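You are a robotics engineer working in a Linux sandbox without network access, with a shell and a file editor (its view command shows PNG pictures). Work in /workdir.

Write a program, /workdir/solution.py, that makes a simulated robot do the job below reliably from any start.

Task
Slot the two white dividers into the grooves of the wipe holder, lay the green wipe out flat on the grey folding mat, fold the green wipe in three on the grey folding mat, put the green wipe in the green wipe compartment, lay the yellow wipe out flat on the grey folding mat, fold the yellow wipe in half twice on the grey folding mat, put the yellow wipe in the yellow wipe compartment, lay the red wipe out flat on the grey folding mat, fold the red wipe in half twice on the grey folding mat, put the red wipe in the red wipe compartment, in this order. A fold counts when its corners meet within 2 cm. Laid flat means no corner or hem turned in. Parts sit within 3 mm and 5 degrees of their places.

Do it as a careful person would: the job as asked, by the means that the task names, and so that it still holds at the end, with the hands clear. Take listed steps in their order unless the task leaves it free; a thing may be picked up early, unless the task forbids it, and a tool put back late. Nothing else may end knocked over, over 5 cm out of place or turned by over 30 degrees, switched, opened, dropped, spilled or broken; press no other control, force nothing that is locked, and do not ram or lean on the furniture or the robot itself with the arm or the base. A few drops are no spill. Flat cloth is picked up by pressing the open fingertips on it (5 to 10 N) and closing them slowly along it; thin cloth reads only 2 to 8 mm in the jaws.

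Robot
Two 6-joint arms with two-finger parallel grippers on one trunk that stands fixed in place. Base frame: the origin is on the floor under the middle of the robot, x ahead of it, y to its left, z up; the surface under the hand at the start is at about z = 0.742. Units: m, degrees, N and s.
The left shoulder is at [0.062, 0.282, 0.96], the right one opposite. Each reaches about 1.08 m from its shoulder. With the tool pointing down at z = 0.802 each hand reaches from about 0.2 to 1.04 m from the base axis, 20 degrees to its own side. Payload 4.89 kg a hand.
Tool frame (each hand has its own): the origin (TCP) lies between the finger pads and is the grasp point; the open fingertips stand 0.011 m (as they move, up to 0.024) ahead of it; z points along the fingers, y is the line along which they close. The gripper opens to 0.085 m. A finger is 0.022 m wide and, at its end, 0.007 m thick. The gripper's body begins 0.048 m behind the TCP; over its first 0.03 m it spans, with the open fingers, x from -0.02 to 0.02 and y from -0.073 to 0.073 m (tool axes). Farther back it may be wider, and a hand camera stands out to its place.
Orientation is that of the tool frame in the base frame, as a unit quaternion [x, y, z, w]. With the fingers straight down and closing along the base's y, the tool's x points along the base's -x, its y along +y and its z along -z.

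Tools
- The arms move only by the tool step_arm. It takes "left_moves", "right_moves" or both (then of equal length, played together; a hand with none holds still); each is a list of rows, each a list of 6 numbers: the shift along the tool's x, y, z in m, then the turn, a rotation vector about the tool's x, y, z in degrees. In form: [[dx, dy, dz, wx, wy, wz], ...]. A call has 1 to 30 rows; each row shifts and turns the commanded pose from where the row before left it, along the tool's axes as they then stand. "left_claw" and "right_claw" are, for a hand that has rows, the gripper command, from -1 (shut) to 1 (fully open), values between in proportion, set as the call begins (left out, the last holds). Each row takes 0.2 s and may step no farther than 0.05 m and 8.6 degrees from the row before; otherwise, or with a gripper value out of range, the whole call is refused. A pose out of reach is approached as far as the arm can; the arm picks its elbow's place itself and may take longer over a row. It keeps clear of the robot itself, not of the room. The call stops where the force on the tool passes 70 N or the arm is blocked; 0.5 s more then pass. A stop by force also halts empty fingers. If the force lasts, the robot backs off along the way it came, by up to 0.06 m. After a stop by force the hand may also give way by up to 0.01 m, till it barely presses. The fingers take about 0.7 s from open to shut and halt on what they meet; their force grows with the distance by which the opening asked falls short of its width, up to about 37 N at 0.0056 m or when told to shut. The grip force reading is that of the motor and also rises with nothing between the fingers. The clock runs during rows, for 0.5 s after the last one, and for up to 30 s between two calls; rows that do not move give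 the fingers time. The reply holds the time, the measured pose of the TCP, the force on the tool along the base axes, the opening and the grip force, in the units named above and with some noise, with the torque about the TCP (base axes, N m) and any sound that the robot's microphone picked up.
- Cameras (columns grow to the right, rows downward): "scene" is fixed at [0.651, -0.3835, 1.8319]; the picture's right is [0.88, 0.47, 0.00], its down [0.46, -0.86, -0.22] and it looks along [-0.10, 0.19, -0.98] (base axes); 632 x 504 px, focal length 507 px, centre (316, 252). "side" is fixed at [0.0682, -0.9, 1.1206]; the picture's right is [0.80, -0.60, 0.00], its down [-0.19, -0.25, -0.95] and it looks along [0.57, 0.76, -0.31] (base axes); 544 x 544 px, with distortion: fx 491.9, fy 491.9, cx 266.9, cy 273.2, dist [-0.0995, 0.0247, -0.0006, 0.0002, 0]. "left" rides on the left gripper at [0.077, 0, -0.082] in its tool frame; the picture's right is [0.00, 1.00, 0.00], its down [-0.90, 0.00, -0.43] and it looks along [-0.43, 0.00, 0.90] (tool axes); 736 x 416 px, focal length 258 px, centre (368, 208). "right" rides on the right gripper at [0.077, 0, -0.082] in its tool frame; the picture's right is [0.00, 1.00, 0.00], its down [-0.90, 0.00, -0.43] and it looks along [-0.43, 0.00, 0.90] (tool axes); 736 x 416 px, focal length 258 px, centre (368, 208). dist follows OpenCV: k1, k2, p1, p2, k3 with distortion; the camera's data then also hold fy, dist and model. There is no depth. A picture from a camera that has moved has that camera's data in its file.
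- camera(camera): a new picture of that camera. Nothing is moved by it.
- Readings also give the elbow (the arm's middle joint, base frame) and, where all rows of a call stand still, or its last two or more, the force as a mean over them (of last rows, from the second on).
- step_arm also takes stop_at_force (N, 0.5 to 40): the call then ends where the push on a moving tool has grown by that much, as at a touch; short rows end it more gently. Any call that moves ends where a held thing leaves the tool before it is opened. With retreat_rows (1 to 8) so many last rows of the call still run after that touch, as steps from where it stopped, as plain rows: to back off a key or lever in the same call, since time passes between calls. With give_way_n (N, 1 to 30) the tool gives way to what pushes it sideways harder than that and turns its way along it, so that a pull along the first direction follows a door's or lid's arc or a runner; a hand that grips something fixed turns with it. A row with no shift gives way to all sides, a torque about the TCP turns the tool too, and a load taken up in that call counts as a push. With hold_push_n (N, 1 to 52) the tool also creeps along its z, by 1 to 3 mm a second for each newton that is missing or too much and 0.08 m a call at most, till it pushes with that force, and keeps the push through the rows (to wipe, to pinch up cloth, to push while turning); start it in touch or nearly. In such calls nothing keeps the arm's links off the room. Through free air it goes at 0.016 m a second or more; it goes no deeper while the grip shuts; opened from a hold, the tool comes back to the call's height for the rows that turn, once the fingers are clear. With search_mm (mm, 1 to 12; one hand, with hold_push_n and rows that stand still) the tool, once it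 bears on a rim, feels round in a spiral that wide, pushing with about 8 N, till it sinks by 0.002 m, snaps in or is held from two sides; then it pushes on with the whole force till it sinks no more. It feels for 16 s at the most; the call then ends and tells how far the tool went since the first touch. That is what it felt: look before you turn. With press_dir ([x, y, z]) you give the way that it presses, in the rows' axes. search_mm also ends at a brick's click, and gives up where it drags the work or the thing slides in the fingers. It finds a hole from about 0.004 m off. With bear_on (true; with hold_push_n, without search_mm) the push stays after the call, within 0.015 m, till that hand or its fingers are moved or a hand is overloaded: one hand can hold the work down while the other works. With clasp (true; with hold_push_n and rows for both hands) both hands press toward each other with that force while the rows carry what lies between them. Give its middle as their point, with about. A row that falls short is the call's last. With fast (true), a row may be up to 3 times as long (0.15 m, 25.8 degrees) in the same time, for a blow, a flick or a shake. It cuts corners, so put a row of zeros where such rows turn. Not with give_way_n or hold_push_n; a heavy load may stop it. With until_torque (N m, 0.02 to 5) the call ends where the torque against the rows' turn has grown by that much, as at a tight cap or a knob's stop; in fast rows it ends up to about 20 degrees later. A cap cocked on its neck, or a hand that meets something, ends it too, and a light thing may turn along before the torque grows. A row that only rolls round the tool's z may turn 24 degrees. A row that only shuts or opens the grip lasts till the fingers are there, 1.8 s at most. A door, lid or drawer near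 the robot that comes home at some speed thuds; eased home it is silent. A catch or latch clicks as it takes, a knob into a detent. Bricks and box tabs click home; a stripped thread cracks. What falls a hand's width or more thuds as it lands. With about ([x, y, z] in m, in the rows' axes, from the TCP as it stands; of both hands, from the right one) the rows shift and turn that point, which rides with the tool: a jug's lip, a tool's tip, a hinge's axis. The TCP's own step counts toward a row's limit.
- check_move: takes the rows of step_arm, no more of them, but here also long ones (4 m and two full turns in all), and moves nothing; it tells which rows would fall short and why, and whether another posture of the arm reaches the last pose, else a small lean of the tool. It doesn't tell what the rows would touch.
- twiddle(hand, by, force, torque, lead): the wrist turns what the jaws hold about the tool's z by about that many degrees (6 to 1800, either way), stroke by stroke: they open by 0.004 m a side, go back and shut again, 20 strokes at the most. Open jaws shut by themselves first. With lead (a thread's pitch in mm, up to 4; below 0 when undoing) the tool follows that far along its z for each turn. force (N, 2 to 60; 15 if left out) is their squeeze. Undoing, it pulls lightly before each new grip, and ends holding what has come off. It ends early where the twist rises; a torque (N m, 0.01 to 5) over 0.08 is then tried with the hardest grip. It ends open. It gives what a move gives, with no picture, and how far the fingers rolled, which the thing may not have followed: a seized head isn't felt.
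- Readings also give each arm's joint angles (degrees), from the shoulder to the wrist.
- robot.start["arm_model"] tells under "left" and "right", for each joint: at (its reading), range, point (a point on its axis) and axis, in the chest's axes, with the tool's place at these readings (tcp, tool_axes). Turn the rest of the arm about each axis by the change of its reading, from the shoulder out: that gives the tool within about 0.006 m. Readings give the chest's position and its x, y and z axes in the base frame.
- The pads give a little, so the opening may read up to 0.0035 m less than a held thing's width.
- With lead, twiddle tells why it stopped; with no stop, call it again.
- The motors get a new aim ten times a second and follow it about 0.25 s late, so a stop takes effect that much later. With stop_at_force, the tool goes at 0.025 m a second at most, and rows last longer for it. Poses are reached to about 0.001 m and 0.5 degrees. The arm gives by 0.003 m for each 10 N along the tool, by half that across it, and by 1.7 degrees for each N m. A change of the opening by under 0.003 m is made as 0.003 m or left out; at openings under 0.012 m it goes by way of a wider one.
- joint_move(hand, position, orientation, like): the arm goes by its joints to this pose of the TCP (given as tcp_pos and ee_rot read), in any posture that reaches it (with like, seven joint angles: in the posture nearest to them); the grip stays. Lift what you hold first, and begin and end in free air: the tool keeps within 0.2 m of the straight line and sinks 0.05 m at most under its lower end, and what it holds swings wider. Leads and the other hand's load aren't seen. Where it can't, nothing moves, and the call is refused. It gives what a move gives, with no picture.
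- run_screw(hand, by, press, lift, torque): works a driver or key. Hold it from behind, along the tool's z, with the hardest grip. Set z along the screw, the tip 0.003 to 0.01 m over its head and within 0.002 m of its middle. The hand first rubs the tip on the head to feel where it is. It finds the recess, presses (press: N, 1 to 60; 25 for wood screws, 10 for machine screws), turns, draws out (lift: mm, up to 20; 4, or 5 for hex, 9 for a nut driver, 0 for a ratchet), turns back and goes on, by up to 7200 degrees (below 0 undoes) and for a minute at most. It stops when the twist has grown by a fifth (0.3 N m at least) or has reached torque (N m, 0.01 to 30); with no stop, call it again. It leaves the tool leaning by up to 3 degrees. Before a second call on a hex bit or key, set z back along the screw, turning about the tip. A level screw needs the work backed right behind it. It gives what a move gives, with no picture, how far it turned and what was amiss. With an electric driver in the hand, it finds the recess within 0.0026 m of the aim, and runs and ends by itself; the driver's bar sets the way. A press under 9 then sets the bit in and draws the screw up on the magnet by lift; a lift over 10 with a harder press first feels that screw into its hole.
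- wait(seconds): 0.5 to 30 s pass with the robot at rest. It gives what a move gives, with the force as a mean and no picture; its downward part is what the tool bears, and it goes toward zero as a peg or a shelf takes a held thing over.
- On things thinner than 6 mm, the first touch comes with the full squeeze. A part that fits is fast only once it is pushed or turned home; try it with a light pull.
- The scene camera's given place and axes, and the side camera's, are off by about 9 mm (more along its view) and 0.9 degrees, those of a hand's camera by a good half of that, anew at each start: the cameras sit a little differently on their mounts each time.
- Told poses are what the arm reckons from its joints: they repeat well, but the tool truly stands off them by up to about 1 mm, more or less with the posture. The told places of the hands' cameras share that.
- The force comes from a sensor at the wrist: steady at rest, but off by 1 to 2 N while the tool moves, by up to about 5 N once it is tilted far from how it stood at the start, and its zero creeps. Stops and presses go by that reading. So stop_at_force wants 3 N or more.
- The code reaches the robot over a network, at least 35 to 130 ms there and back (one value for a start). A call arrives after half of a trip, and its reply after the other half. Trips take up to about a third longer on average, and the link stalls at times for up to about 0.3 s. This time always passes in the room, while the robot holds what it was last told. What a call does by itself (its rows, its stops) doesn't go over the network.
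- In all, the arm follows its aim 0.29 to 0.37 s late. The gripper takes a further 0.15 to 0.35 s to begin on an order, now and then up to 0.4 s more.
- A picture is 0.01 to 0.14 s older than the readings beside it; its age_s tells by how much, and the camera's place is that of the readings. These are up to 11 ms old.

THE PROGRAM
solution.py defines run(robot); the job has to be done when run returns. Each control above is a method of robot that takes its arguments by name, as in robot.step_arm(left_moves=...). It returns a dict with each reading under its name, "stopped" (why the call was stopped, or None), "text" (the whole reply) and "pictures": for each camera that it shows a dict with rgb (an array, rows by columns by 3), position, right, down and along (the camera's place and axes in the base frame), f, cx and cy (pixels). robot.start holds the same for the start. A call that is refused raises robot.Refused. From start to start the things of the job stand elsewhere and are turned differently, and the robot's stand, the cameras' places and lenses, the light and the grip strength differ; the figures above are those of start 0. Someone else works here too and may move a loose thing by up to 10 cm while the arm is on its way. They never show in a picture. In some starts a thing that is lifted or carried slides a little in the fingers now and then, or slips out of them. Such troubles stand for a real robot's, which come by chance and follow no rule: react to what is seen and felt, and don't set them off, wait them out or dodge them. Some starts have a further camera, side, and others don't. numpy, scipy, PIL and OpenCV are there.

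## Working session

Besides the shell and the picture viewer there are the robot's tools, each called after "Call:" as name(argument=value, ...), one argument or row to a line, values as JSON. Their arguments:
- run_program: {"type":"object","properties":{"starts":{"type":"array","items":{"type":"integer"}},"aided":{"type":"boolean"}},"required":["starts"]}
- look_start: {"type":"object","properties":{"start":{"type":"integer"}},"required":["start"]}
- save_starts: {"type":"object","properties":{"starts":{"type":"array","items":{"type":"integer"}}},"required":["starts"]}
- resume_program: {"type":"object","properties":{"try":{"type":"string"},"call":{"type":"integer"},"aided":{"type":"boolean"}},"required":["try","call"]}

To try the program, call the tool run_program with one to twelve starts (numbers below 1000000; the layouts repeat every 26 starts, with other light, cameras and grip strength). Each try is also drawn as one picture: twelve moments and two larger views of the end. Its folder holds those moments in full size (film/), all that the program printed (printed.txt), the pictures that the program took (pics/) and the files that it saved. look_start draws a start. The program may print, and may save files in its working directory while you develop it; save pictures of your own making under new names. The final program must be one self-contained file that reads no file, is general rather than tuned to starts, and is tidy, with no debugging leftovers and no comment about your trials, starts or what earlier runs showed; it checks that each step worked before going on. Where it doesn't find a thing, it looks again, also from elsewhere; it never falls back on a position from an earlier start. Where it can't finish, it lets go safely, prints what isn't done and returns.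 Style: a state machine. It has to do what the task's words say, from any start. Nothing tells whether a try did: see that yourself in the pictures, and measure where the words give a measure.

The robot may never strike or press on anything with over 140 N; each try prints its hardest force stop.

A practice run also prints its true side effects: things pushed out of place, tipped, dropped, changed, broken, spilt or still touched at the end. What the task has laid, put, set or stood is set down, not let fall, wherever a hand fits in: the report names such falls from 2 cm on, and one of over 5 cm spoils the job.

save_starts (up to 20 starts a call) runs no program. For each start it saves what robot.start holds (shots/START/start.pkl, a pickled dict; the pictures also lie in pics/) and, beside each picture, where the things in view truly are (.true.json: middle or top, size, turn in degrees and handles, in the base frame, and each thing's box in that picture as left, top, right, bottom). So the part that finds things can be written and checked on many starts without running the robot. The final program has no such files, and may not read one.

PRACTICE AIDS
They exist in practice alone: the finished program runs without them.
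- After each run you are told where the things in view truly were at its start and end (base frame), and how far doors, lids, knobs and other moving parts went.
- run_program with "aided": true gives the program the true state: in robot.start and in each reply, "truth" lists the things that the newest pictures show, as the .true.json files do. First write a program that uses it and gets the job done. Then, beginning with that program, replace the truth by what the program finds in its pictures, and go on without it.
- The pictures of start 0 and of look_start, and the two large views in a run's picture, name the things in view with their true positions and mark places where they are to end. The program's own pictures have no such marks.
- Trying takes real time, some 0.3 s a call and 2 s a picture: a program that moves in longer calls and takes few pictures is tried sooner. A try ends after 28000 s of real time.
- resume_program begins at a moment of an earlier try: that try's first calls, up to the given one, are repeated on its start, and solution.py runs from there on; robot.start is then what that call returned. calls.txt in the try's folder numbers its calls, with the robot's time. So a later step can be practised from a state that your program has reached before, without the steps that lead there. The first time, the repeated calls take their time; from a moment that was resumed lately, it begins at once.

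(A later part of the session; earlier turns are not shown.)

```bash
cd /workdir; wc -l src/*.py; cat src/k_job.py
```

```text
    53 src/a_head.py
   186 src/b_motion.py
   113 src/c_camera.py
   162 src/d_survey.py
    73 src/dbg.py
   131 src/e_cell.py
   251 src/f_dividers.py
   129 src/g_shape.py
   213 src/h_cloth.py
   206 src/i_flat.py
   346 src/j_fold.py
   201 src/k_job.py
  2064 total


# ---------------------------------------------------------------- the job

class State(Enum):
    SURVEY = auto()
    CHECK_SLOT = auto()
    RAISE_DIVIDER = auto()
    TAKE_DIVIDER = auto()
    SLOT_DIVIDER = auto()
    INSPECT_WIPE = auto()
    DRAW_OUT = auto()
    SPREAD = auto()
    STROKE = auto()
    FOLD = auto()
    CHECK_FOLD = auto()
    TAKE_CORNER = auto()
    FOLD_AGAIN = auto()
    STOW = auto()
    CHECK_STOWED = auto()
    DONE = auto()


# How often a state may be entered for one divider or wipe, and where to go on when it fails.
LIMITS = {State.SURVEY: (3, State.SURVEY),
          State.CHECK_SLOT: (10, State.CHECK_SLOT),
          State.RAISE_DIVIDER: (10, State.TAKE_DIVIDER),
          State.TAKE_DIVIDER: (8, State.CHECK_SLOT),
          State.SLOT_DIVIDER: (8, State.CHECK_SLOT),
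          State.INSPECT_WIPE: (70, State.INSPECT_WIPE),
          State.DRAW_OUT: (15, State.INSPECT_WIPE),
          State.SPREAD: (25, State.INSPECT_WIPE),
          State.STROKE: (12, State.INSPECT_WIPE),
          State.FOLD: (14, State.INSPECT_WIPE),
          State.CHECK_FOLD: (40, State.INSPECT_WIPE),
          State.TAKE_CORNER: (20, State.INSPECT_WIPE),
          State.FOLD_AGAIN: (14, State.INSPECT_WIPE),
          State.STOW: (8, State.CHECK_FOLD),
          State.CHECK_STOWED: (8, State.CHECK_STOWED)}
SHAPELESS = (ArithmeticError, IndexError, ValueError, cv2.error)        # what an outline that cannot be measured may raise


class Job:
    """The state machine. Each state's method does one step and returns the next state."""

    def __init__(self, robot):
        self.cell = Cell(robot)
        self.cloth, self.dividers = Cloth(self.cell), Dividers(self.cell)
        self.slots, self.colours = list(range(len(SLOTS))), list(FOLDS)
        self.visits = Counter()
        self.failures = (StepFailed, robot.Refused, *SHAPELESS)
        self.previous = None
        self.flattener = self.folder = self.sheet = self.grips = None
        self.folds = 0

    def run(self, state=State.SURVEY):
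        while state in LIMITS:
            limit, on_failure = LIMITS[state]
            self.visits[state] += 1
            if self.visits[state] > limit:
                break
            log('STATE', state.name, self.colours[:1], round(self.cell.arms.reading['t']))  #DBG
            try:
                following = getattr(self, state.name.lower())()
            except self.failures as failure:
                print(f"{state.name.lower().replace('_', ' ')}: {failure}")
                log('FAILED', failure)  #DBG
                self.free_hands()
                following = on_failure
            self.previous, state = state, following
        self.finish()

    def free_hands(self):
        try:
            if self.slots:
                self.dividers.let_go()
            else:
                self.cloth.let_go()
        except self.failures as failure:
            print(f"letting go: {failure}")

    def finish(self):
        self.free_hands()
        try:
            self.cell.travel({h: self.cell.parked(h) for h in HANDS})
        except self.failures as failure:
            print(f"parking: {failure}")
        left_over = [f"divider {k + 1}" for k in self.slots] + [f"the {colour} wipe" for colour in self.colours]
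        print("Not done: " + ", ".join(left_over) if left_over else "Done.")
        log('END', left_over, round(self.cell.arms.reading['t']))  #DBG

    def next_thing(self):
        self.visits.clear()
        if self.slots:
            return State.TAKE_DIVIDER
        if not self.colours:
            return State.DONE
        self.flattener = Flattener(self.cell, self.cloth, self.colours[0])
        self.folder = Folder(self.cell, self.cloth, self.colours[0])
        return State.INSPECT_WIPE

    def survey(self):
        self.cell.survey()
        return self.next_thing()

    def raise_divider(self):
        fallen = self.dividers.find_fallen()
        if fallen:
            self.dividers.stand_up(fallen)
        return State.TAKE_DIVIDER

    def take_divider(self):
        self.dividers.pick(*self.dividers.locate(self.slots[0]))
        return State.SLOT_DIVIDER

    def slot_divider(self):
        self.dividers.insert(self.slots[0], self.visits[State.SLOT_DIVIDER] - 1)
        return State.CHECK_SLOT

    def check_slot(self):
        if not self.dividers.is_seated(self.slots[0]):
            return State.RAISE_DIVIDER
        self.slots.pop(0)
        return self.next_thing()

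    def find_wipe(self):
        """The wipe's outline: over the mat first, then all over the table, and from close by."""
        cell, colour = self.cell, self.colours[0]
        for hand, place in (("left", (0.0, 0.0)), ("left", (0.1, 0.3)), ("right", (0.05, -0.35)), ("left", (0.3, 0.0))):
            view = cell.look_at(hand, cell.mat.place(place), 0.45)
            shape, whole = wipe_shape(view, colour, cell.holder, cell.mat.origin)
            if whole and dist(shape.middle, cell.mat.origin) < 0.15:
                return shape
            shape, _ = wipe_shape(view, colour, cell.holder, cell.mat.place((0.15, 0.0)), 0.6)
            if shape:
                hand = "left" if cell.mat.local(shape.middle)[1] > -0.1 else "right"
                view = cell.look_at(hand, shape.middle, 0.36, heading(shape.middle - cell.arms.shoulder[hand][:2]))
                shape, _ = wipe_shape(view, colour, cell.holder, shape.middle, 0.3)
                if shape:
                    return shape
        raise StepFailed(f"the {colour} wipe was not found")

    def inspect_wipe(self):
        mat, shape = self.cell.mat, self.find_wipe()
        dbg_fold(self.cell, self.colours[0], 'look0')  #DBG
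        sheet = self.sheet = Sheet(shape)
        on_mat = np.all(np.abs(mat.local(shape.points)) < np.add(MAT_HALF, 0.004))
        log('SHEET', (1000 * sheet.sides).round(), 'miss', (1000 * sheet.missing).round(), 'dent', (1000 * sheet.dents).round(), round(1000 * sheet.skew), on_mat)  #DBG
        if sheet.is_flat() and on_mat and sheet.is_square_to(mat):
            return State.FOLD
        if sheet.is_open() and on_mat and MOST_MISSING <= sheet.missing.max() < 0.035 and self.previous is not State.STROKE:
            return State.STROKE
        if dist(shape.middle, mat.origin) > 0.2 or self.flattener.is_stuck(shape):
            return State.DRAW_OUT
        self.grips = self.flattener.spreading_grips(shape)
        return State.SPREAD if self.grips else State.DRAW_OUT

    def draw_out(self):
        self.flattener.draw_out(self.sheet.shape)
        return State.INSPECT_WIPE

    def spread(self):
        self.flattener.spread(self.sheet.shape, self.grips)
        return State.INSPECT_WIPE

    def stroke(self):
        self.flattener.stroke_corners(self.sheet)
        return State.INSPECT_WIPE

    def fold(self):
        self.folder.fold(self.sheet)
        self.folds, self.flattener.top_corner = 1, self.folder.top_corner(stowed=False)
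        return State.CHECK_FOLD

    def check_fold(self):
        self.sheet = self.folder.measure(self.folds)
        return State.TAKE_CORNER if self.cell.keeper else State.STOW

    def take_corner(self):
        return State.FOLD_AGAIN if self.folder.take_corner(self.sheet) else State.CHECK_FOLD

    def fold_again(self):
        self.folder.fold_in_half_again(self.sheet)
        self.folds = 2
        return State.CHECK_FOLD

    def stow(self):
        self.folder.stow(self.sheet)
        return State.CHECK_STOWED

    def check_stowed(self):
        if not self.folder.is_stowed():
            print(f"the {self.colours[0]} wipe does not lie well in its compartment")
            self.flattener.top_corner = self.folder.top_corner(stowed=True)
            return State.INSPECT_WIPE
        self.colours.pop(0)
        return self.next_thing()


def run(robot):
    Job(robot).run()
```

```bash
cd /workdir; cat src/i_flat.py
```

```text
# ---------------------------------------------------------------- laying a wipe out flat

KEEP_OUT_MIDDLE, KEEP_OUT_HALF = (0.035, 0.0), (0.215, 0.176)       # the holder with the dividers' rack
MOST_MISSING = 0.0135       # a corner of the outline that is blunter than this is turned in


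class Sheet:
    """A wipe's outline, compared with the quadrilateral that its sides make."""

    def __init__(self, shape):
        self.shape, self.corners = shape, shape.frame_corners()
        following = np.roll(self.corners, -1, axis=0)
        self.sides = np.linalg.norm(following - self.corners, axis=1)
        self.middle = self.corners.mean(axis=0)
        self.missing = np.array([-shape.depth(c) for c in self.corners])
        self.dents = np.array([max(-shape.depth(a + t * (b - a)) for t in np.linspace(0.15, 0.85, 15))
                               for a, b in zip(self.corners, following)])
        diagonals = np.linalg.norm(self.corners[:2] - self.corners[2:], axis=1)
        self.skew = abs(diagonals[0] - diagonals[1])

    def is_open(self):
        return self.sides.min() > 0.85 * WIPE_SIDE and np.ptp(self.sides) < 0.025 and self.dents.max() < 0.015

    def is_flat(self):
        return (self.is_open() and np.ptp(self.sides) < 0.014 and self.skew < 0.02
                and self.dents.max() < 0.007 and self.missing.max() < MOST_MISSING)

    def is_square_to(self, frame):
        return abs(wrap(heading(self.corners[1] - self.corners[0]) - frame.turn, 90)) < 12

    def size_in(self, frame):
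        """The lengths of the right and the left side, and those of the near and the far side."""
        near_right, far_right, far_left, near_left = self.in_frame(frame)
        return np.array([(dist(near_right, far_right), dist(near_left, far_left)),
                         (dist(near_right, near_left), dist(far_right, far_left))])

    def in_frame(self, frame):
        """The corners in the order near right, far right, far left, near left."""
        first = np.argmin(frame.local(self.corners).sum(axis=1))
        return np.roll(self.corners, -first, axis=0)


def squareness(corner):
    """From 0 to 1: how much a corner of the outline looks like one of the wipe's own."""
    angle = np.exp(-0.5 * ((corner.angle - 90) / 9) ** 2)
    sharp = np.exp(-0.5 * (max(0.0, corner.blunt - 0.004) / 0.005) ** 2)
    return float(angle * sharp * np.interp(min(corner.lengths), (0.0, 0.05), (0.3, 1.0)))


@dataclass(frozen=True)
class Hold:
    """A place on the outline where a hand may pinch; `along` is the way of the edge there."""
    point: np.ndarray
    inward: np.ndarray
    along: np.ndarray


def edge_hold(shape, index):
    return Hold(shape.points[index], shape.inward(index), perp(shape.inward(index)))


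def corner_hold(corner, side, distance=0.018):
    along = corner.edges[side]
    return Hold(corner.point + distance * along, perp(along) * (1, -1)[side], along)


def pair_grips(left, right, mat):
    """Grips for the two hands, and their worth: best abreast, and so that spreading turns the wipe over."""
    across = left.point - right.point
    line, lean = wrap(heading(across) - mat.turn - 90), spreading_lean(np.linalg.norm(across))
    turned_over = sum(np.sign(cross(hold.inward, across)) for hold in (left, right))
    grips = {}
    for h, hold in (("left", left), ("right", right)):
        facing = mat.turn + line - 90 * SIDE[h]
        grips[h] = Grip(hold.point, hold.inward, facing + wrap(heading(hold.along) - facing, 180), lean=lean)
    return np.interp(abs(line), (55, 95, 112, 115), (1.0, 0.6, 0.5, 0.0)) * (0.8 + 0.1 * turned_over), grips


def spreading_choices(shape):
    """Pairs of holds by which the wipe may be spread, each with a score."""
    corners = [c for c in shape.corners() if squareness(c) > 0.15]
    for k, a in enumerate(corners):
        for b in corners[:k]:
            way, apart = unit(b.point - a.point), dist(a.point, b.point)
            if apart < WIPE_SIDE + 0.025:
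                sides = [int(np.argmax([edge @ w for edge in c.edges])) for c, w in ((a, way), (b, -way))]
                facing = min(a.edges[sides[0]] @ way, -b.edges[sides[1]] @ way)
                score = squareness(a) * squareness(b) * np.interp(facing, (-0.3, 0.9), (0.4, 1.0))
                if apart > WIPE_SIDE - 0.012 and min(a.lengths[sides[0]], b.lengths[sides[1]]) > 0.7 * apart:
                    score *= 2.5        # a whole hem
                yield score * (1.0 if sides[0] != sides[1] else 0.7), corner_hold(a, sides[0]), corner_hold(b, sides[1])
        for side, length in enumerate(a.lengths):
            length = min(length, WIPE_SIDE)
            yield (0.45 * squareness(a) * length / WIPE_SIDE, corner_hold(a, side),
                   corner_hold(a, side, length - 0.025))
        for index in range(0, len(shape.points), 15):
            hold = edge_hold(shape, index)
            way, apart = unit(hold.point - a.point), dist(hold.point, a.point)
            side = int(np.argmax([edge @ way for edge in a.edges]))
            if apart < WIPE_SIDE and abs(hold.along @ way) > 0.5 and shape.depth(hold.point + BITE * hold.inward) > 0.008:
                yield 0.1 * squareness(a) * apart / WIPE_SIDE, corner_hold(a, side), hold


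def hanging_choices(shape):
    """Holds by which one hand may take up the wipe: score, hold and the layers to reckon with."""
    for corner in shape.corners():
        if corner.angle > 60 and corner.blunt < 0.012:
            for side, length in enumerate(corner.lengths):
                yield (0.4 + squareness(corner)) * np.interp(length, (0.0, 0.1), (0.7, 1.0)), corner_hold(corner, side, 0.03), 2
    for index in range(0, len(shape.points), 20):
        hold = edge_hold(shape, index)
        outlying = dist(hold.point, shape.middle) / WIPE_SIDE
        if shape.depth(hold.point + BITE * hold.inward) > 0.008:
            yield 0.4 * outlying, hold, 2
        for depth in (0.04, 0.07):
            middle = hold.point + depth * hold.inward
            if shape.depth(middle) > 0.025:
                for way in (hold.inward, hold.along):
                    yield 0.1 * outlying / (1 + 20 * depth), Hold(middle - BITE / 2 * way, way, perp(way)), 0


class Flattener:
    """Lays a crumpled wipe out on the mat, by hanging it from one hand or spreading it between two."""

    def __init__(self, cell, cloth, colour):
        self.cell, self.cloth, self.colour = cell, cloth, colour
        self.chance = np.random.default_rng(0)
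        self.missed = []        # where pinches failed since the wipe was last lifted
        self.areas = []         # of the outlines from which it was spread
        self.top_corner = None  # of a folded wipe: the way from its middle to where the top layer has a free corner

    def is_stuck(self, shape):
        """Spreading does not open a wipe whose layers come up together."""
        no_gain = len(self.areas) >= 3 and max(*self.areas[-2:], shape.area) < 1.1 * self.areas[-3]
        return no_gain or self.top_corner is not None

    def placed(self, hand, grip):
        """The grip, set on the ground under it; None where the hand does not fit or reach."""
        holder, middle = self.cell.holder, grip.edge + 0.4 * BITE * grip.inward
        across = Frame(middle, heading(grip.inward))
        hand_corners = holder.local(across.place(rectangle((0.0, 0.0), (0.052, 0.024))))
        if self.cell.mat.local(across.place(rectangle((0.0, 0.0), (0.027, 0.011))))[:, 0].min() < -MAT_HALF[0] - 0.018:
            return None
        if (np.abs(hand_corners - KEEP_OUT_MIDDLE) - KEEP_OUT_HALF).max(axis=1).min() > 0.0:
            return self.cloth.fitted(hand, grip)
        for colour, half in COMPARTMENT_HALF.items():
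            if np.all(np.abs(hand_corners - LABELS[colour]) < half):
                return self.cloth.fitted(hand, replace(grip, ground=FLOOR_Z))
        return None

    def best(self, choices):
        """The best choice of grips that the hands can make; chance keeps it from going round in circles."""
        def worth(choice):
            score, grips = choice
            misses = sum(dist(grip.edge, place) < 0.025 for grip in grips.values() for place in self.missed)
            return score * self.chance.uniform(0.85, 1.15) * 0.4 ** misses

        for score, grips in sorted(choices, key=worth, reverse=True):
            grips = {h: self.placed(h, grip) for h, grip in grips.items()}
            if all(grips.values()) and not self.cell.arms.would_meet({h: g.pose(g.opening) for h, g in grips.items()}):
                log('CHOICE', round(score, 2), [(h[0], self.cell.mat.local(g.edge).round(3), round(g.yaw), g.layers) for h, g in grips.items()])  #DBG
                return grips
        return None

    def take(self, grips, shape):
        self.missed += [grip.edge for grip in grips.values()]
        self.cloth.pinch(grips, self.colour, shape)
        self.missed = []

    def spreading_grips(self, shape):
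        mat, choices = self.cell.mat, []
        for score, first, second in spreading_choices(shape):
            for worth, grips in (pair_grips(first, second, mat), pair_grips(second, first, mat)):
                if worth > 0 and dist(first.point, second.point) > 0.11:
                    choices.append((score * worth, grips))
        return self.best(choices)

    def spread(self, shape, grips):
        self.take(grips, shape)
        self.areas.append(shape.area)
        self.cloth.spread()

    def draw_out(self, shape):
        choices, top_layer_only = [], self.is_stuck(shape)
        for score, hold, layers in hanging_choices(shape):
            if self.top_corner is not None:
                score *= np.exp(40 * (hold.point - shape.middle) @ self.top_corner) * (0.1 if layers else 1.0)
            for hand in HANDS:
                azimuth = heading(hold.point - self.cell.arms.shoulder[hand][:2])
                grip = Grip(hold.point, hold.inward, azimuth + wrap(heading(hold.along) - azimuth, 180), layers)
                weight = 1.0 if SIDE[hand] * (self.cell.mat.local(hold.point)[1] + 0.1) > 0 else 0.3
                choices.append((score * weight * (0.01 if top_layer_only and layers else 1.0), {hand: grip}))
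        grips = self.best(choices)
        if grips is None:
            raise StepFailed("no hand can get at the wipe")
        self.take(grips, shape)
        self.areas, self.top_corner = [], None
        self.cloth.draw_out(*grips)

    def stroke_corners(self, sheet):
        for corner, missing in zip(sheet.corners, sheet.missing):
            if missing > 0.010:
                way = unit(corner - sheet.middle)
                hand = "left" if self.cell.mat.local(corner)[1] > 0 else "right"
                self.cloth.stroke(hand, corner - (2 * missing + 0.035) * way, corner + 0.008 * way)
```

```bash
cd /workdir; cat src/j_fold.py
```

```text
# ---------------------------------------------------------------- folding and putting away

# A wipe's size along the mat's x and y, as shares of its side: flat, and after each fold.
IN_THREE = ((1.0, 1.0), (1 / 3, 1.0))
IN_HALF_TWICE = ((1.0, 1.0), (1.0, 1 / 2), (1 / 2, 1 / 2))
FOLDS = {"green": IN_THREE, "yellow": IN_HALF_TWICE, "red": IN_HALF_TWICE}
TABLE_EDGE = -0.19          # along the mat's x
OVERHANG = 0.025            # by so much the end of a halved wipe sticks out, to be taken by its faces
TWO_LAYERS = 0.00215        # the jaws read more than this with two flat layers between them
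ALL_LAYERS = (0.005, 0.0085)    # and within this span with all four layers of a square doubled between them
RIDGE_INSET = 0.015         # a fold is pinched up this far from its ends
LAYING_LEAN = 35            # hands that lean less than this leave a fold standing up


@dataclass(frozen=True)
class Tolerance:
    """By how much a folded wipe may be too small, too large, dented, short in its top layer, and blunt at each corner."""
    small: float
    large: float
    dent: float
    setback: float
    blunt: tuple


OVERHANGING = Tolerance(0.024, 0.012, 0.0095, 0.017, (np.inf, 0.0095, 0.0095, np.inf))
ON_MAT = {IN_HALF_TWICE: Tolerance(0.014, 0.0155, 0.0095, 0.016, (0.008, 0.0056, 0.008, 0.008)),
          IN_THREE: Tolerance(0.014, 0.018, 0.012, 0.026, (0.012,) * 4)}
STOWED = {IN_HALF_TWICE: Tolerance(0.020, 0.013, 0.010, 0.015, (0.010, 0.0085, 0.010, 0.010)),
          IN_THREE: Tolerance(0.040, 0.013, 0.0135, 0.042, (0.0135,) * 4)}


def top_layer_setback(view, z, shape, corners, k):
    """How far from the corner k of the outline the top layer ends, which shows as a sharp line of shade."""
    cell, size, margin = 0.0005, 120, 10
    sides = np.array([unit(corners[(k + way) % 4] - corners[k]) for way in (1, -1)])
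    grid = corners[k] + cell * np.dstack(np.meshgrid(range(size), range(size))) @ sides
    shade = np.log(view.sample(view.rgb, lifted(grid, z)).sum(axis=-1) + 10)
    outline = (shape.points - corners[k]) @ np.linalg.inv(sides) / cell + margin
    inside = 1.0 - grown(~filled(outline, (size + 2 * margin,) * 2), 7)[margin:-margin, margin:-margin]
    fine, coarse = (ndimage.gaussian_filter(shade * inside, sigma) / (ndimage.gaussian_filter(inside, sigma) + 1e-6)
                    for sigma in (1.2, 5.0))
    lines, (run, start) = (fine - coarse) * inside, np.meshgrid(np.arange(64), np.arange(90))
    slanted = [np.array([start + slope * run, run + 8]) for slope in np.arange(-1.2, 0.31, 0.05)]
    setbacks = []
    for images in ((lines, inside), (lines.T, inside.T)):
        total, count = (np.array([ndimage.map_coordinates(image, line, order=1).sum(axis=1) for line in slanted]) for image in images)
        strength = (np.abs(total) / np.sqrt(64 * np.maximum(count, 32))).max(axis=0)
        peaks = (strength > max(0.035, 0.5 * strength.max())) & (strength == ndimage.maximum_filter1d(strength, 9))
        setbacks.append(cell * np.flatnonzero(peaks).max(initial=0))
    return float(np.hypot(*setbacks))


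def place_between(near, far, share):
    """Where that share of a flat wipe's side lies; the far hem, which the hands held last, stays a little gathered."""
    return near + (0.5 * (FRINGE + share * WIPE_SIDE) + 0.5 * share * (dist(near, far) + 2 * FRINGE)) * unit(far - near)


def slanted_pose(point, z, inward, opening, turn, lean=45.0):
    """Slanted jaws, one above the other, with the lower pad's end at the point and this high above the mat."""
    angle = np.radians(lean)
    tip = at(point, MAT_Z + z) + max(opening, 0.004) / 2 * at(np.cos(angle) * inward, np.sin(angle))
    pose = Pose.with_tip(tip, wrap(heading(inward) + turn), lean * inward)
    return pose.shifted(tip_shortfall(opening) * pose.axes[:, 2])


class Folder:
    """Folds a wipe that lies flat on the mat and puts it in its compartment.
    A fold is made by pinching up its line with both hands and laying it down to one side."""

    def __init__(self, cell, cloth, colour):
        self.cell, self.arms, self.cloth, self.colour = cell, cell.arms, cloth, colour
        self.compartment = Frame(cell.holder.place(LABELS[colour]), cell.holder.turn)
        self.in_three = FOLDS[colour] is IN_THREE
        self.side = self.length = WIPE_SIDE
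        self.crest = float(np.clip(cell.mat.origin[0] - cell.mat.origin[1] - 0.41, 0.035, 0.12))     # the mat's y of the first fold in half
        self.attempts = 0
        self.misses = 0         # of the overhanging corner
        self.curled_up = False  # it stood too high for the fingers at the last miss
        self.inset = 0.0        # how far from that corner the right hand holds the hems
        self.carried_well = True

    def is_true(self, sheet, view, z, folds, frame, tolerance, leeway=1.0):
        """Whether the wipe looks as it should after so many folds. The frame has its own corners at the far right."""
        corners = sheet.in_frame(frame)
        excess = sheet.size_in(frame) - self.side * np.array(FOLDS[self.colour][folds])[:, None]
        blunt = -np.array([sheet.shape.depth(corner) for corner in corners])
        setback = max(top_layer_setback(view, z, sheet.shape, corners, k) for k in (range(4) if self.in_three else [1]))
        log('SIZE', folds, (1000 * excess).round().tolist(), 'blunt', (1000 * blunt).round(1), 'setback %.0f' % (1000 * setback), 'dent', (1000 * sheet.dents).round(), leeway)  #DBG
        worst = max(-excess.min() / tolerance.small, excess.max() / tolerance.large, sheet.dents.max() / tolerance.dent,
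                    setback / tolerance.setback, *(blunt / tolerance.blunt))
        return worst < np.interp(self.attempts, (3, 8), (leeway, 1.25))

    def measure(self, folds):
        """The folded wipe's outline, seen from straight above the last fold, which stands up."""
        if self.in_three:
            target, height, yaw = (0.10, 0.0), 0.36, 0.0
        elif folds == 1:
            target, height, yaw = (-0.08, self.crest - 0.07), 0.30, 90.0
        else:
            target, height, yaw = (-0.02, self.crest - 0.07), 0.24, -90.0
        mat, z = self.cell.mat, MAT_Z + 2 * folds * PLY
        view = self.cell.look_at("right", mat.place(target), height, mat.turn + yaw)
        shape, whole = wipe_shape(view, self.colour, self.cell.holder, mat.origin, z=z)
        dbg_fold(self.cell, self.colour, f'look{folds}')  #DBG
        if not whole:
            raise StepFailed("the folded wipe is not in view")
        sheet, tolerance = Sheet(shape), OVERHANGING if self.cell.keeper else ON_MAT[FOLDS[self.colour]]
        log('OUT', (1000 * mat.local(sheet.in_frame(mat))).round().astype(int).tolist())  #DBG
        if not (sheet.is_square_to(mat) and self.is_true(sheet, view, z, folds, mat, tolerance)):
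            raise StepFailed("the fold is not true")
        return sheet

    def fold(self, sheet):
        """Makes the first fold of a flat wipe."""
        self.side, self.length = sheet.sides.mean(), sheet.size_in(self.cell.mat)[0].mean()
        self.attempts, self.misses, self.curled_up = self.attempts + 1, 0, False
        if self.in_three:
            self.fold_in_three(sheet)
        else:
            self.fold_in_half(sheet)

    def fold_in_three(self, sheet):
        """The line a third in from the near hem goes onto the far hem; the near third trails and lies on top."""
        near_right, far_right, far_left, near_left = sheet.in_frame(self.cell.mat)
        way = unit(far_left + far_right - near_left - near_right)
        sides = {"left": (near_left, far_left), "right": (near_right, far_right)}
        grips = {h: Ridge(place_between(near, far, 0.3125) - SIDE[h] * RIDGE_INSET * perp(way), heading(way) - 90 * SIDE[h])
                 for h, (near, far) in sides.items()}
        self.cloth.pinch(grips, self.colour, sheet.shape)

        def path(lean):
            """It aims a little to the left, since towing the strip draws its top layer to the right."""
            return self.swing(way + 0.025 * perp(way), (0.03, 0.045, 0.0), (0.075, 0.088, 0.0), (0.10, 0.086, 0.2 * lean),
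                              (0.135, 0.045, 0.67 * lean), (0.5625 * self.side + 0.007, 0.009, lean))

        lean = next((lean for lean in range(45, 0, -5)
                     if all(self.arms.spare_reach(h, poses[-1]) > 0.04 for h, poses in path(lean).items())), 0)
        log('lean', lean)  #DBG
        self.cloth.carry(path(lean), step=0.018, ease=2)
        self.slip_off({h: way for h in HANDS})
        dbg_now(self.cell, self.colour, 'turned')  #DBG
        if lean < LAYING_LEAN:
            self.pat_down({h: far - SIDE[h] * RIDGE_INSET * perp(way) for h, (_, far) in sides.items()}, way)

    def fold_in_half(self, sheet):
        """The halved wipe is drawn leftward onto the mat, with its near end over the table's edge.
        The left hand keeps hold of that end."""
        arms, mat = self.arms, self.cell.mat
        near_right, far_right, far_left, near_left = sheet.in_frame(mat)
        near, far = (near_right + near_left) / 2, (far_right + far_left) / 2
        ahead, leftward = unit(far - near), toward(mat.turn + 90)
        self.cloth.pinch({"left": Ridge(near + RIDGE_INSET * ahead, heading(ahead)),
                          "right": Ridge(far - RIDGE_INSET * ahead, heading(ahead))}, self.colour, sheet.shape)
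        end = TABLE_EDGE - OVERHANG + RIDGE_INSET
        along = {"left": end, "right": end + dist(arms.aim["left"].tip, arms.aim["right"].tip)}

        def paths(*places):
            """A place is a distance short of the goal, a height and a lean backward."""
            return {h: [Pose.with_tip(at(mat.place((along[h] + 0.3 * short, self.crest - short)), MAT_Z + z), mat.turn, -lean * leftward)
                        for short, z, lean in places] for h in HANDS}

        lean = next((lean for lean in range(45, 0, -5)
                     if all(arms.spare_reach(h, p[0]) > 0.02 for h, p in paths((0.0, 0.008, lean)).items())), 0)
        log('lean', lean)  #DBG
        run = min(self.crest + 0.145, 0.22)
        hung = paths((run, 0.142, 0.0))
        self.cloth.carry({h: [arms.aim[h].raised(0.142)] + hung[h] for h in HANDS}, step=0.035, ease=3)
        dbg_hang(self.cloth, 'left', 'hung')  #DBG
        self.cloth.carry(paths((run - 0.01, 0.130, 0.0), (0.14, 0.118, 0.0), (0.095, 0.104, 0.1 * lean), (0.04, 0.06, 0.6 * lean), (0.0, 0.008, lean)),
                         step=0.018, ease=2)
        self.slip_off({"right": leftward})
        self.cell.keeper = "left"

    def take_corner(self, sheet):
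        """The right hand gets one finger under the hems' corner that overhangs the table, swings it up and shuts on it.
        Tells whether it holds both layers; if not, it has let go again."""
        arms, mat = self.arms, self.cell.mat
        near, far = sheet.in_frame(mat)[:2]
        inward = unit(far - near)
        on_table = (mat.local(far)[0] - TABLE_EDGE) / (inward @ toward(mat.turn))
        overhang = self.length - on_table
        log('OVER', round(1000 * overhang), round(1000 * (TABLE_EDGE - mat.local(near)[0])), round(1000 * self.length), round(1000 * self.side))  #DBG
        if not 0.01 < overhang < 0.04:
            raise StepFailed("the wipe does not overhang the table as it should")
        brink = far - on_table * inward + 0.018 * perp(inward)

        def pose(out, z, opening=FULL_OPENING):
            return slanted_pose(brink - out * inward, z, inward, opening, 90)

        self.cloth.approach({"right": pose(overhang + 0.008, -0.012)}, FULL_OPENING, self.colour, sheet.shape)
        arms.move({"right": pose(0.005, -0.044)}, step=0.014, rest=1)
        swing = [pose(max(out * overhang, 0.005), max(z * overhang, -0.044)) for out, z in ((0.1, -1.35), (0.38, -0.6), (0.25, 0.08))]
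        top = (0.25 * overhang - 0.005, 0.004 if self.curled_up else 0.014)
        arms.move({"right": swing + [pose(*top)]}, step=0.009)
        if P['snaps']: snap(self.cell.robot, 'right')  #DBG
        for opening in (0.05, 0.024):
            arms.move({"right": pose(*top, opening)}, opening=opening, rest=2)
        if P['snaps']: snap(self.cell.robot, 'right')  #DBG
        arms.grip(["right"], 0.0, rest=1)
        if P['snaps']: snap(self.cell.robot, 'right')  #DBG
        log('PINCH', 'face', arms.opening('right'), arms.opening('left'))  #DBG
        dbg_now(self.cell, self.colour, 'pinched')  #DBG
        self.inset = overhang - 0.005
        if arms.opening("right") > TWO_LAYERS:
            return True
        self.misses += 1
        self.curled_up = arms.opening("right") < HELD and not self.curled_up
        arms.move({"right": pose(*top, 0.04)}, opening=0.04, rest=2)
        arms.move({"right": [pose(overhang + 0.008, 0.0, 0.04), pose(overhang + 0.02, 0.06, 0.04)]}, step=0.012)
        if self.misses > 2:
            raise StepFailed("the fingers did not catch the corner")
        return False

    def fold_in_half_again(self, sheet):
        """Both hands turn the near end over onto the far one: the left holds it by the first fold, the right by the hems."""
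        arms = self.arms
        near_right, far_right, far_left, near_left = sheet.in_frame(self.cell.mat)
        way = unit(far_left + far_right - near_left - near_right)
        starts = {h: arms.aim[h].tip[:2] for h in HANDS}
        goals = {h: starts[h] + ((far - starts[h]) @ way - inset) * way - 0.003 * perp(way)
                 for h, far, inset in (("left", far_left, RIDGE_INSET + 0.003), ("right", far_right, self.inset))}

        def tip(hand, share, z):
            return at(starts[hand] + share * (goals[hand] - starts[hand]), MAT_Z + z)

        def hems(share, z, lean):
            return Pose.with_tip(tip("right", share, z), heading(way) + 90, lean * way)

        def fold(share, z, roll, back, lean):
            return Pose.with_tip(tip("left", share, z), heading(way) + roll, -back * way - lean * perp(way))

        lean = next((lean for lean in range(45, 0, -5) if arms.spare_reach("right", hems(1.1, 0.02, -lean)) > 0.02), 0)
        roll = next((roll for roll in range(180, 120, -2) if arms.spare_reach("left", fold(1.0, 0.011, roll, 0.0, 55.0)) > 0.015), 120)
        log('lean', lean, 'roll', roll)  #DBG
        arc = ((0.15, 0.055), (0.33, 0.095), (0.5, 0.105), (0.71, 0.085), (0.89, 0.04), (1.0, 0.011))
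        leans = (30.0, 10.0, 0.0, -0.25 * lean, -0.67 * lean, -lean)
        turns = ((28.0, 20.0, 42.0), (58.0, 18.0, 56.0), (88.0, 8.0, 64.0), (115.0, 0.0, 64.0), (0.9 * roll, 0.0, 60.0), (roll, 0.0, 55.0))
        self.cloth.carry({"right": [hems(*place, lean) for place, lean in zip(arc, leans)],
                          "left": [fold(*place, *turn) for place, turn in zip(arc, turns)]}, step=0.018, ease=2)
        dbg_now(self.cell, self.colour, 'placed')  #DBG
        if P['snaps']: snap(self.cell.robot, 'right', None); snap(self.cell.robot, 'left', None)  #DBG
        self.cell.keeper = None
        self.slip_off({"right": way, "left": perp(way)})

    def swing(self, way, *places):
        """Paths for both hands; a place is a distance along `way`, a height and a lean backward."""
        return {h: [Pose.with_tip(at(here.tip[:2] + along * way, MAT_Z + z), here.yaw, np.asarray(here.lean) - lean * way)
                    for along, z, lean in places] for h, here in self.arms.aim.items()}

    def slip_off(self, ways):
        """Opens the leaning jaws and draws them off over the edge that they held."""
        arms = self.arms
        arms.move({h: arms.aim[h].raised(0.005) for h in ways}, opening=0.016, rest=1)
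        arms.move({h: [arms.within_reach(h, arms.aim[h].shifted(at(ahead * way, up))) for ahead, up in ((0.025, 0.012), (0.035, 0.06))]
                   for h, way in ways.items()}, step=0.015)

    def pat_down(self, ends, way):
        """The shut fingers come from behind, tip over the ends of a fold that stands up and press them."""
        arms = self.arms

        def poses(*places):
            return {h: [arms.within_reach(h, Pose.with_tip(at(end - back * way, MAT_Z + 3 * PLY + up), arms.aim[h].yaw))
                        for back, up in places] for h, end in ends.items()}

        arms.move(poses((0.040, 0.05), (0.036, 0.020)), opening=0.0, step=0.025)
        arms.move(poses((0.022, 0.014), (0.014, 0.008), (0.009, 0.002)), step=0.009, rest=1)
        arms.move(poses((0.009, 0.05)), step=0.025)

    def stow(self, sheet):
        if self.in_three:
            self.stow_strip(sheet)
        else:
            self.stow_square(sheet)

    def inside(self, yaw, *places):
        """Poses with the fingertips at places in the compartment's frame."""
        return [Pose.with_tip(at(self.compartment.place((x, y)), z), self.compartment.turn + yaw) for x, y, z in places]

    def stow_strip(self, sheet):
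        """The right hand gathers the strip's right end, with a bite long enough for all three layers to buckle,
        and tows it over the wall into its compartment."""
        arms, bite = self.arms, 0.055
        near_right, far_right, far_left, near_left = sheet.in_frame(self.cell.mat)
        right, left = (near_right + far_right) / 2, (near_left + far_left) / 2
        grip = Grip(right, unit(left - right), heading(left - right) - 90, 3, bite=bite)
        self.cloth.pinch({"right": self.cloth.fitted("right", grip) or grip}, self.colour, sheet.shape)
        dbg_now(self.cell, self.colour, 'pinched')  #DBG
        aside = -0.4 * np.clip(self.compartment.local(left)[0], -0.05, 0.05)      # steering wide brings the tail into line
        y = bite - 0.153
        self.cloth.carry({"right": [arms.aim["right"].raised(0.06)]}, step=0.025, ease=2)
        dbg_now(self.cell, self.colour, 'pinched up')  #DBG
        self.cloth.carry({"right": self.inside(0.0, (aside, 0.21, RIM_Z + 0.045), (0.75 * aside, 0.11, RIM_Z + 0.043))}, step=0.025, ease=2)
        self.cell.look('left'); self.cell.look('scene'); dbg_fold(self.cell, self.colour, 'midtow')  #DBG
        self.cloth.carry({"right": self.inside(0.0, (0.5 * aside, y + 0.10, RIM_Z + 0.04), (0.0, y + 0.045, RIM_Z + 0.005),
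                                               (0.0, y, FLOOR_Z + 0.008))}, step=0.025, ease=2)
        dbg_now(self.cell, self.colour, 'laid')  #DBG
        if P['snaps']: snap(self.cell.robot, 'right')  #DBG
        arms.grip(["right"], 0.07)
        if P['snaps']: snap(self.cell.robot, 'right')  #DBG
        arms.move({"right": self.inside(0.0, (0.0, y - 0.01, FLOOR_Z + 0.03), (0.0, y - 0.01, FLOOR_Z + 0.08))}, step=0.014)

    def stow_square(self, sheet):
        """The right hand takes the square by its last fold, hangs it outside the compartment and draws it in over the wall."""
        arms, bite = self.arms, 0.045
        near_right, far_right, far_left, near_left = sheet.in_frame(self.cell.mat)
        nose = (near_right + near_left) / 2
        inward = unit(sheet.middle - nose)
        grip = Grip(nose, inward, heading(inward) - 90, 4, bite=bite, tug=0.006)
        self.cloth.pinch({"right": self.cloth.fitted("right", grip) or grip}, self.colour, sheet.shape)
        dbg_now(self.cell, self.colour, 'pinched')  #DBG
        if P['snaps']: snap(self.cell.robot, 'right')  #DBG
        here, yaw = arms.aim["right"], 90.0

        def places(*places):
            return self.inside(yaw, *[(x, 0.0, z) for x, z in places])

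        lifted = [Pose.with_tip(at(here.tip[:2] + 0.02 * inward, MAT_Z + 0.06), here.yaw, 0.4 * np.asarray(here.lean)),
                  Pose.with_tip(at(here.tip[:2] + 0.06 * inward, RIM_Z + 0.16), here.yaw)]
        self.cloth.carry({"right": lifted + places((-0.13, RIM_Z + 0.16))}, step=0.035, ease=3)
        self.carried_well = ALL_LAYERS[0] <= arms.opening("right") <= ALL_LAYERS[1]
        dbg_hang(self.cloth, 'right', 'high %.4f' % self.arms.opening('right'))  #DBG
        if P['snaps']: snap(self.cell.robot, 'right', None)  #DBG
        self.cloth.carry({"right": places((-0.13, RIM_Z + 0.09), (-0.06, RIM_Z + 0.08), (0.04 - bite, RIM_Z + 0.035),
                                          (0.063 - bite, FLOOR_Z + 0.008))}, step=0.022, ease=2)
        if P['snaps']: snap(self.cell.robot, 'right')  #DBG
        dbg_now(self.cell, self.colour, 'laid')  #DBG
        arms.grip(["right"], 0.03)
        arms.move({"right": places((0.063 - bite, FLOOR_Z + 0.035), (0.063 - bite, FLOOR_Z + 0.08))}, step=0.014)

    def is_stowed(self):
        """Whether the wipe lies folded within the walls of its compartment. After a doubtful hold it is judged more strictly."""
        place, z = Frame(self.compartment.origin, self.compartment.turn + 180), FLOOR_Z + 0.005
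        view = self.cell.look_at("right", place.origin, 0.33 if self.in_three else 0.28)
        dbg_fold(self.cell, self.colour, 'STOWED')  #DBG
        shape, whole = wipe_shape(view, self.colour, self.cell.holder, place.origin, 0.25, z)
        if not whole:
            return False
        beyond = (np.abs(place.local(shape.points)) - COMPARTMENT_HALF[self.colour]).max()
        log('BEYOND', round(1000 * beyond), (1000 * place.local(shape.middle)).round())  #DBG
        return beyond < 0.006 and self.is_true(Sheet(shape), view, z, -1, place, STOWED[FOLDS[self.colour]], 1.0 if self.carried_well else 0.6)

    def top_corner(self, stowed):
        """The way from the folded wipe's middle to a free corner of its top layer."""
        return toward(self.cell.mat.turn + (135 if stowed or self.in_three else -45))
```

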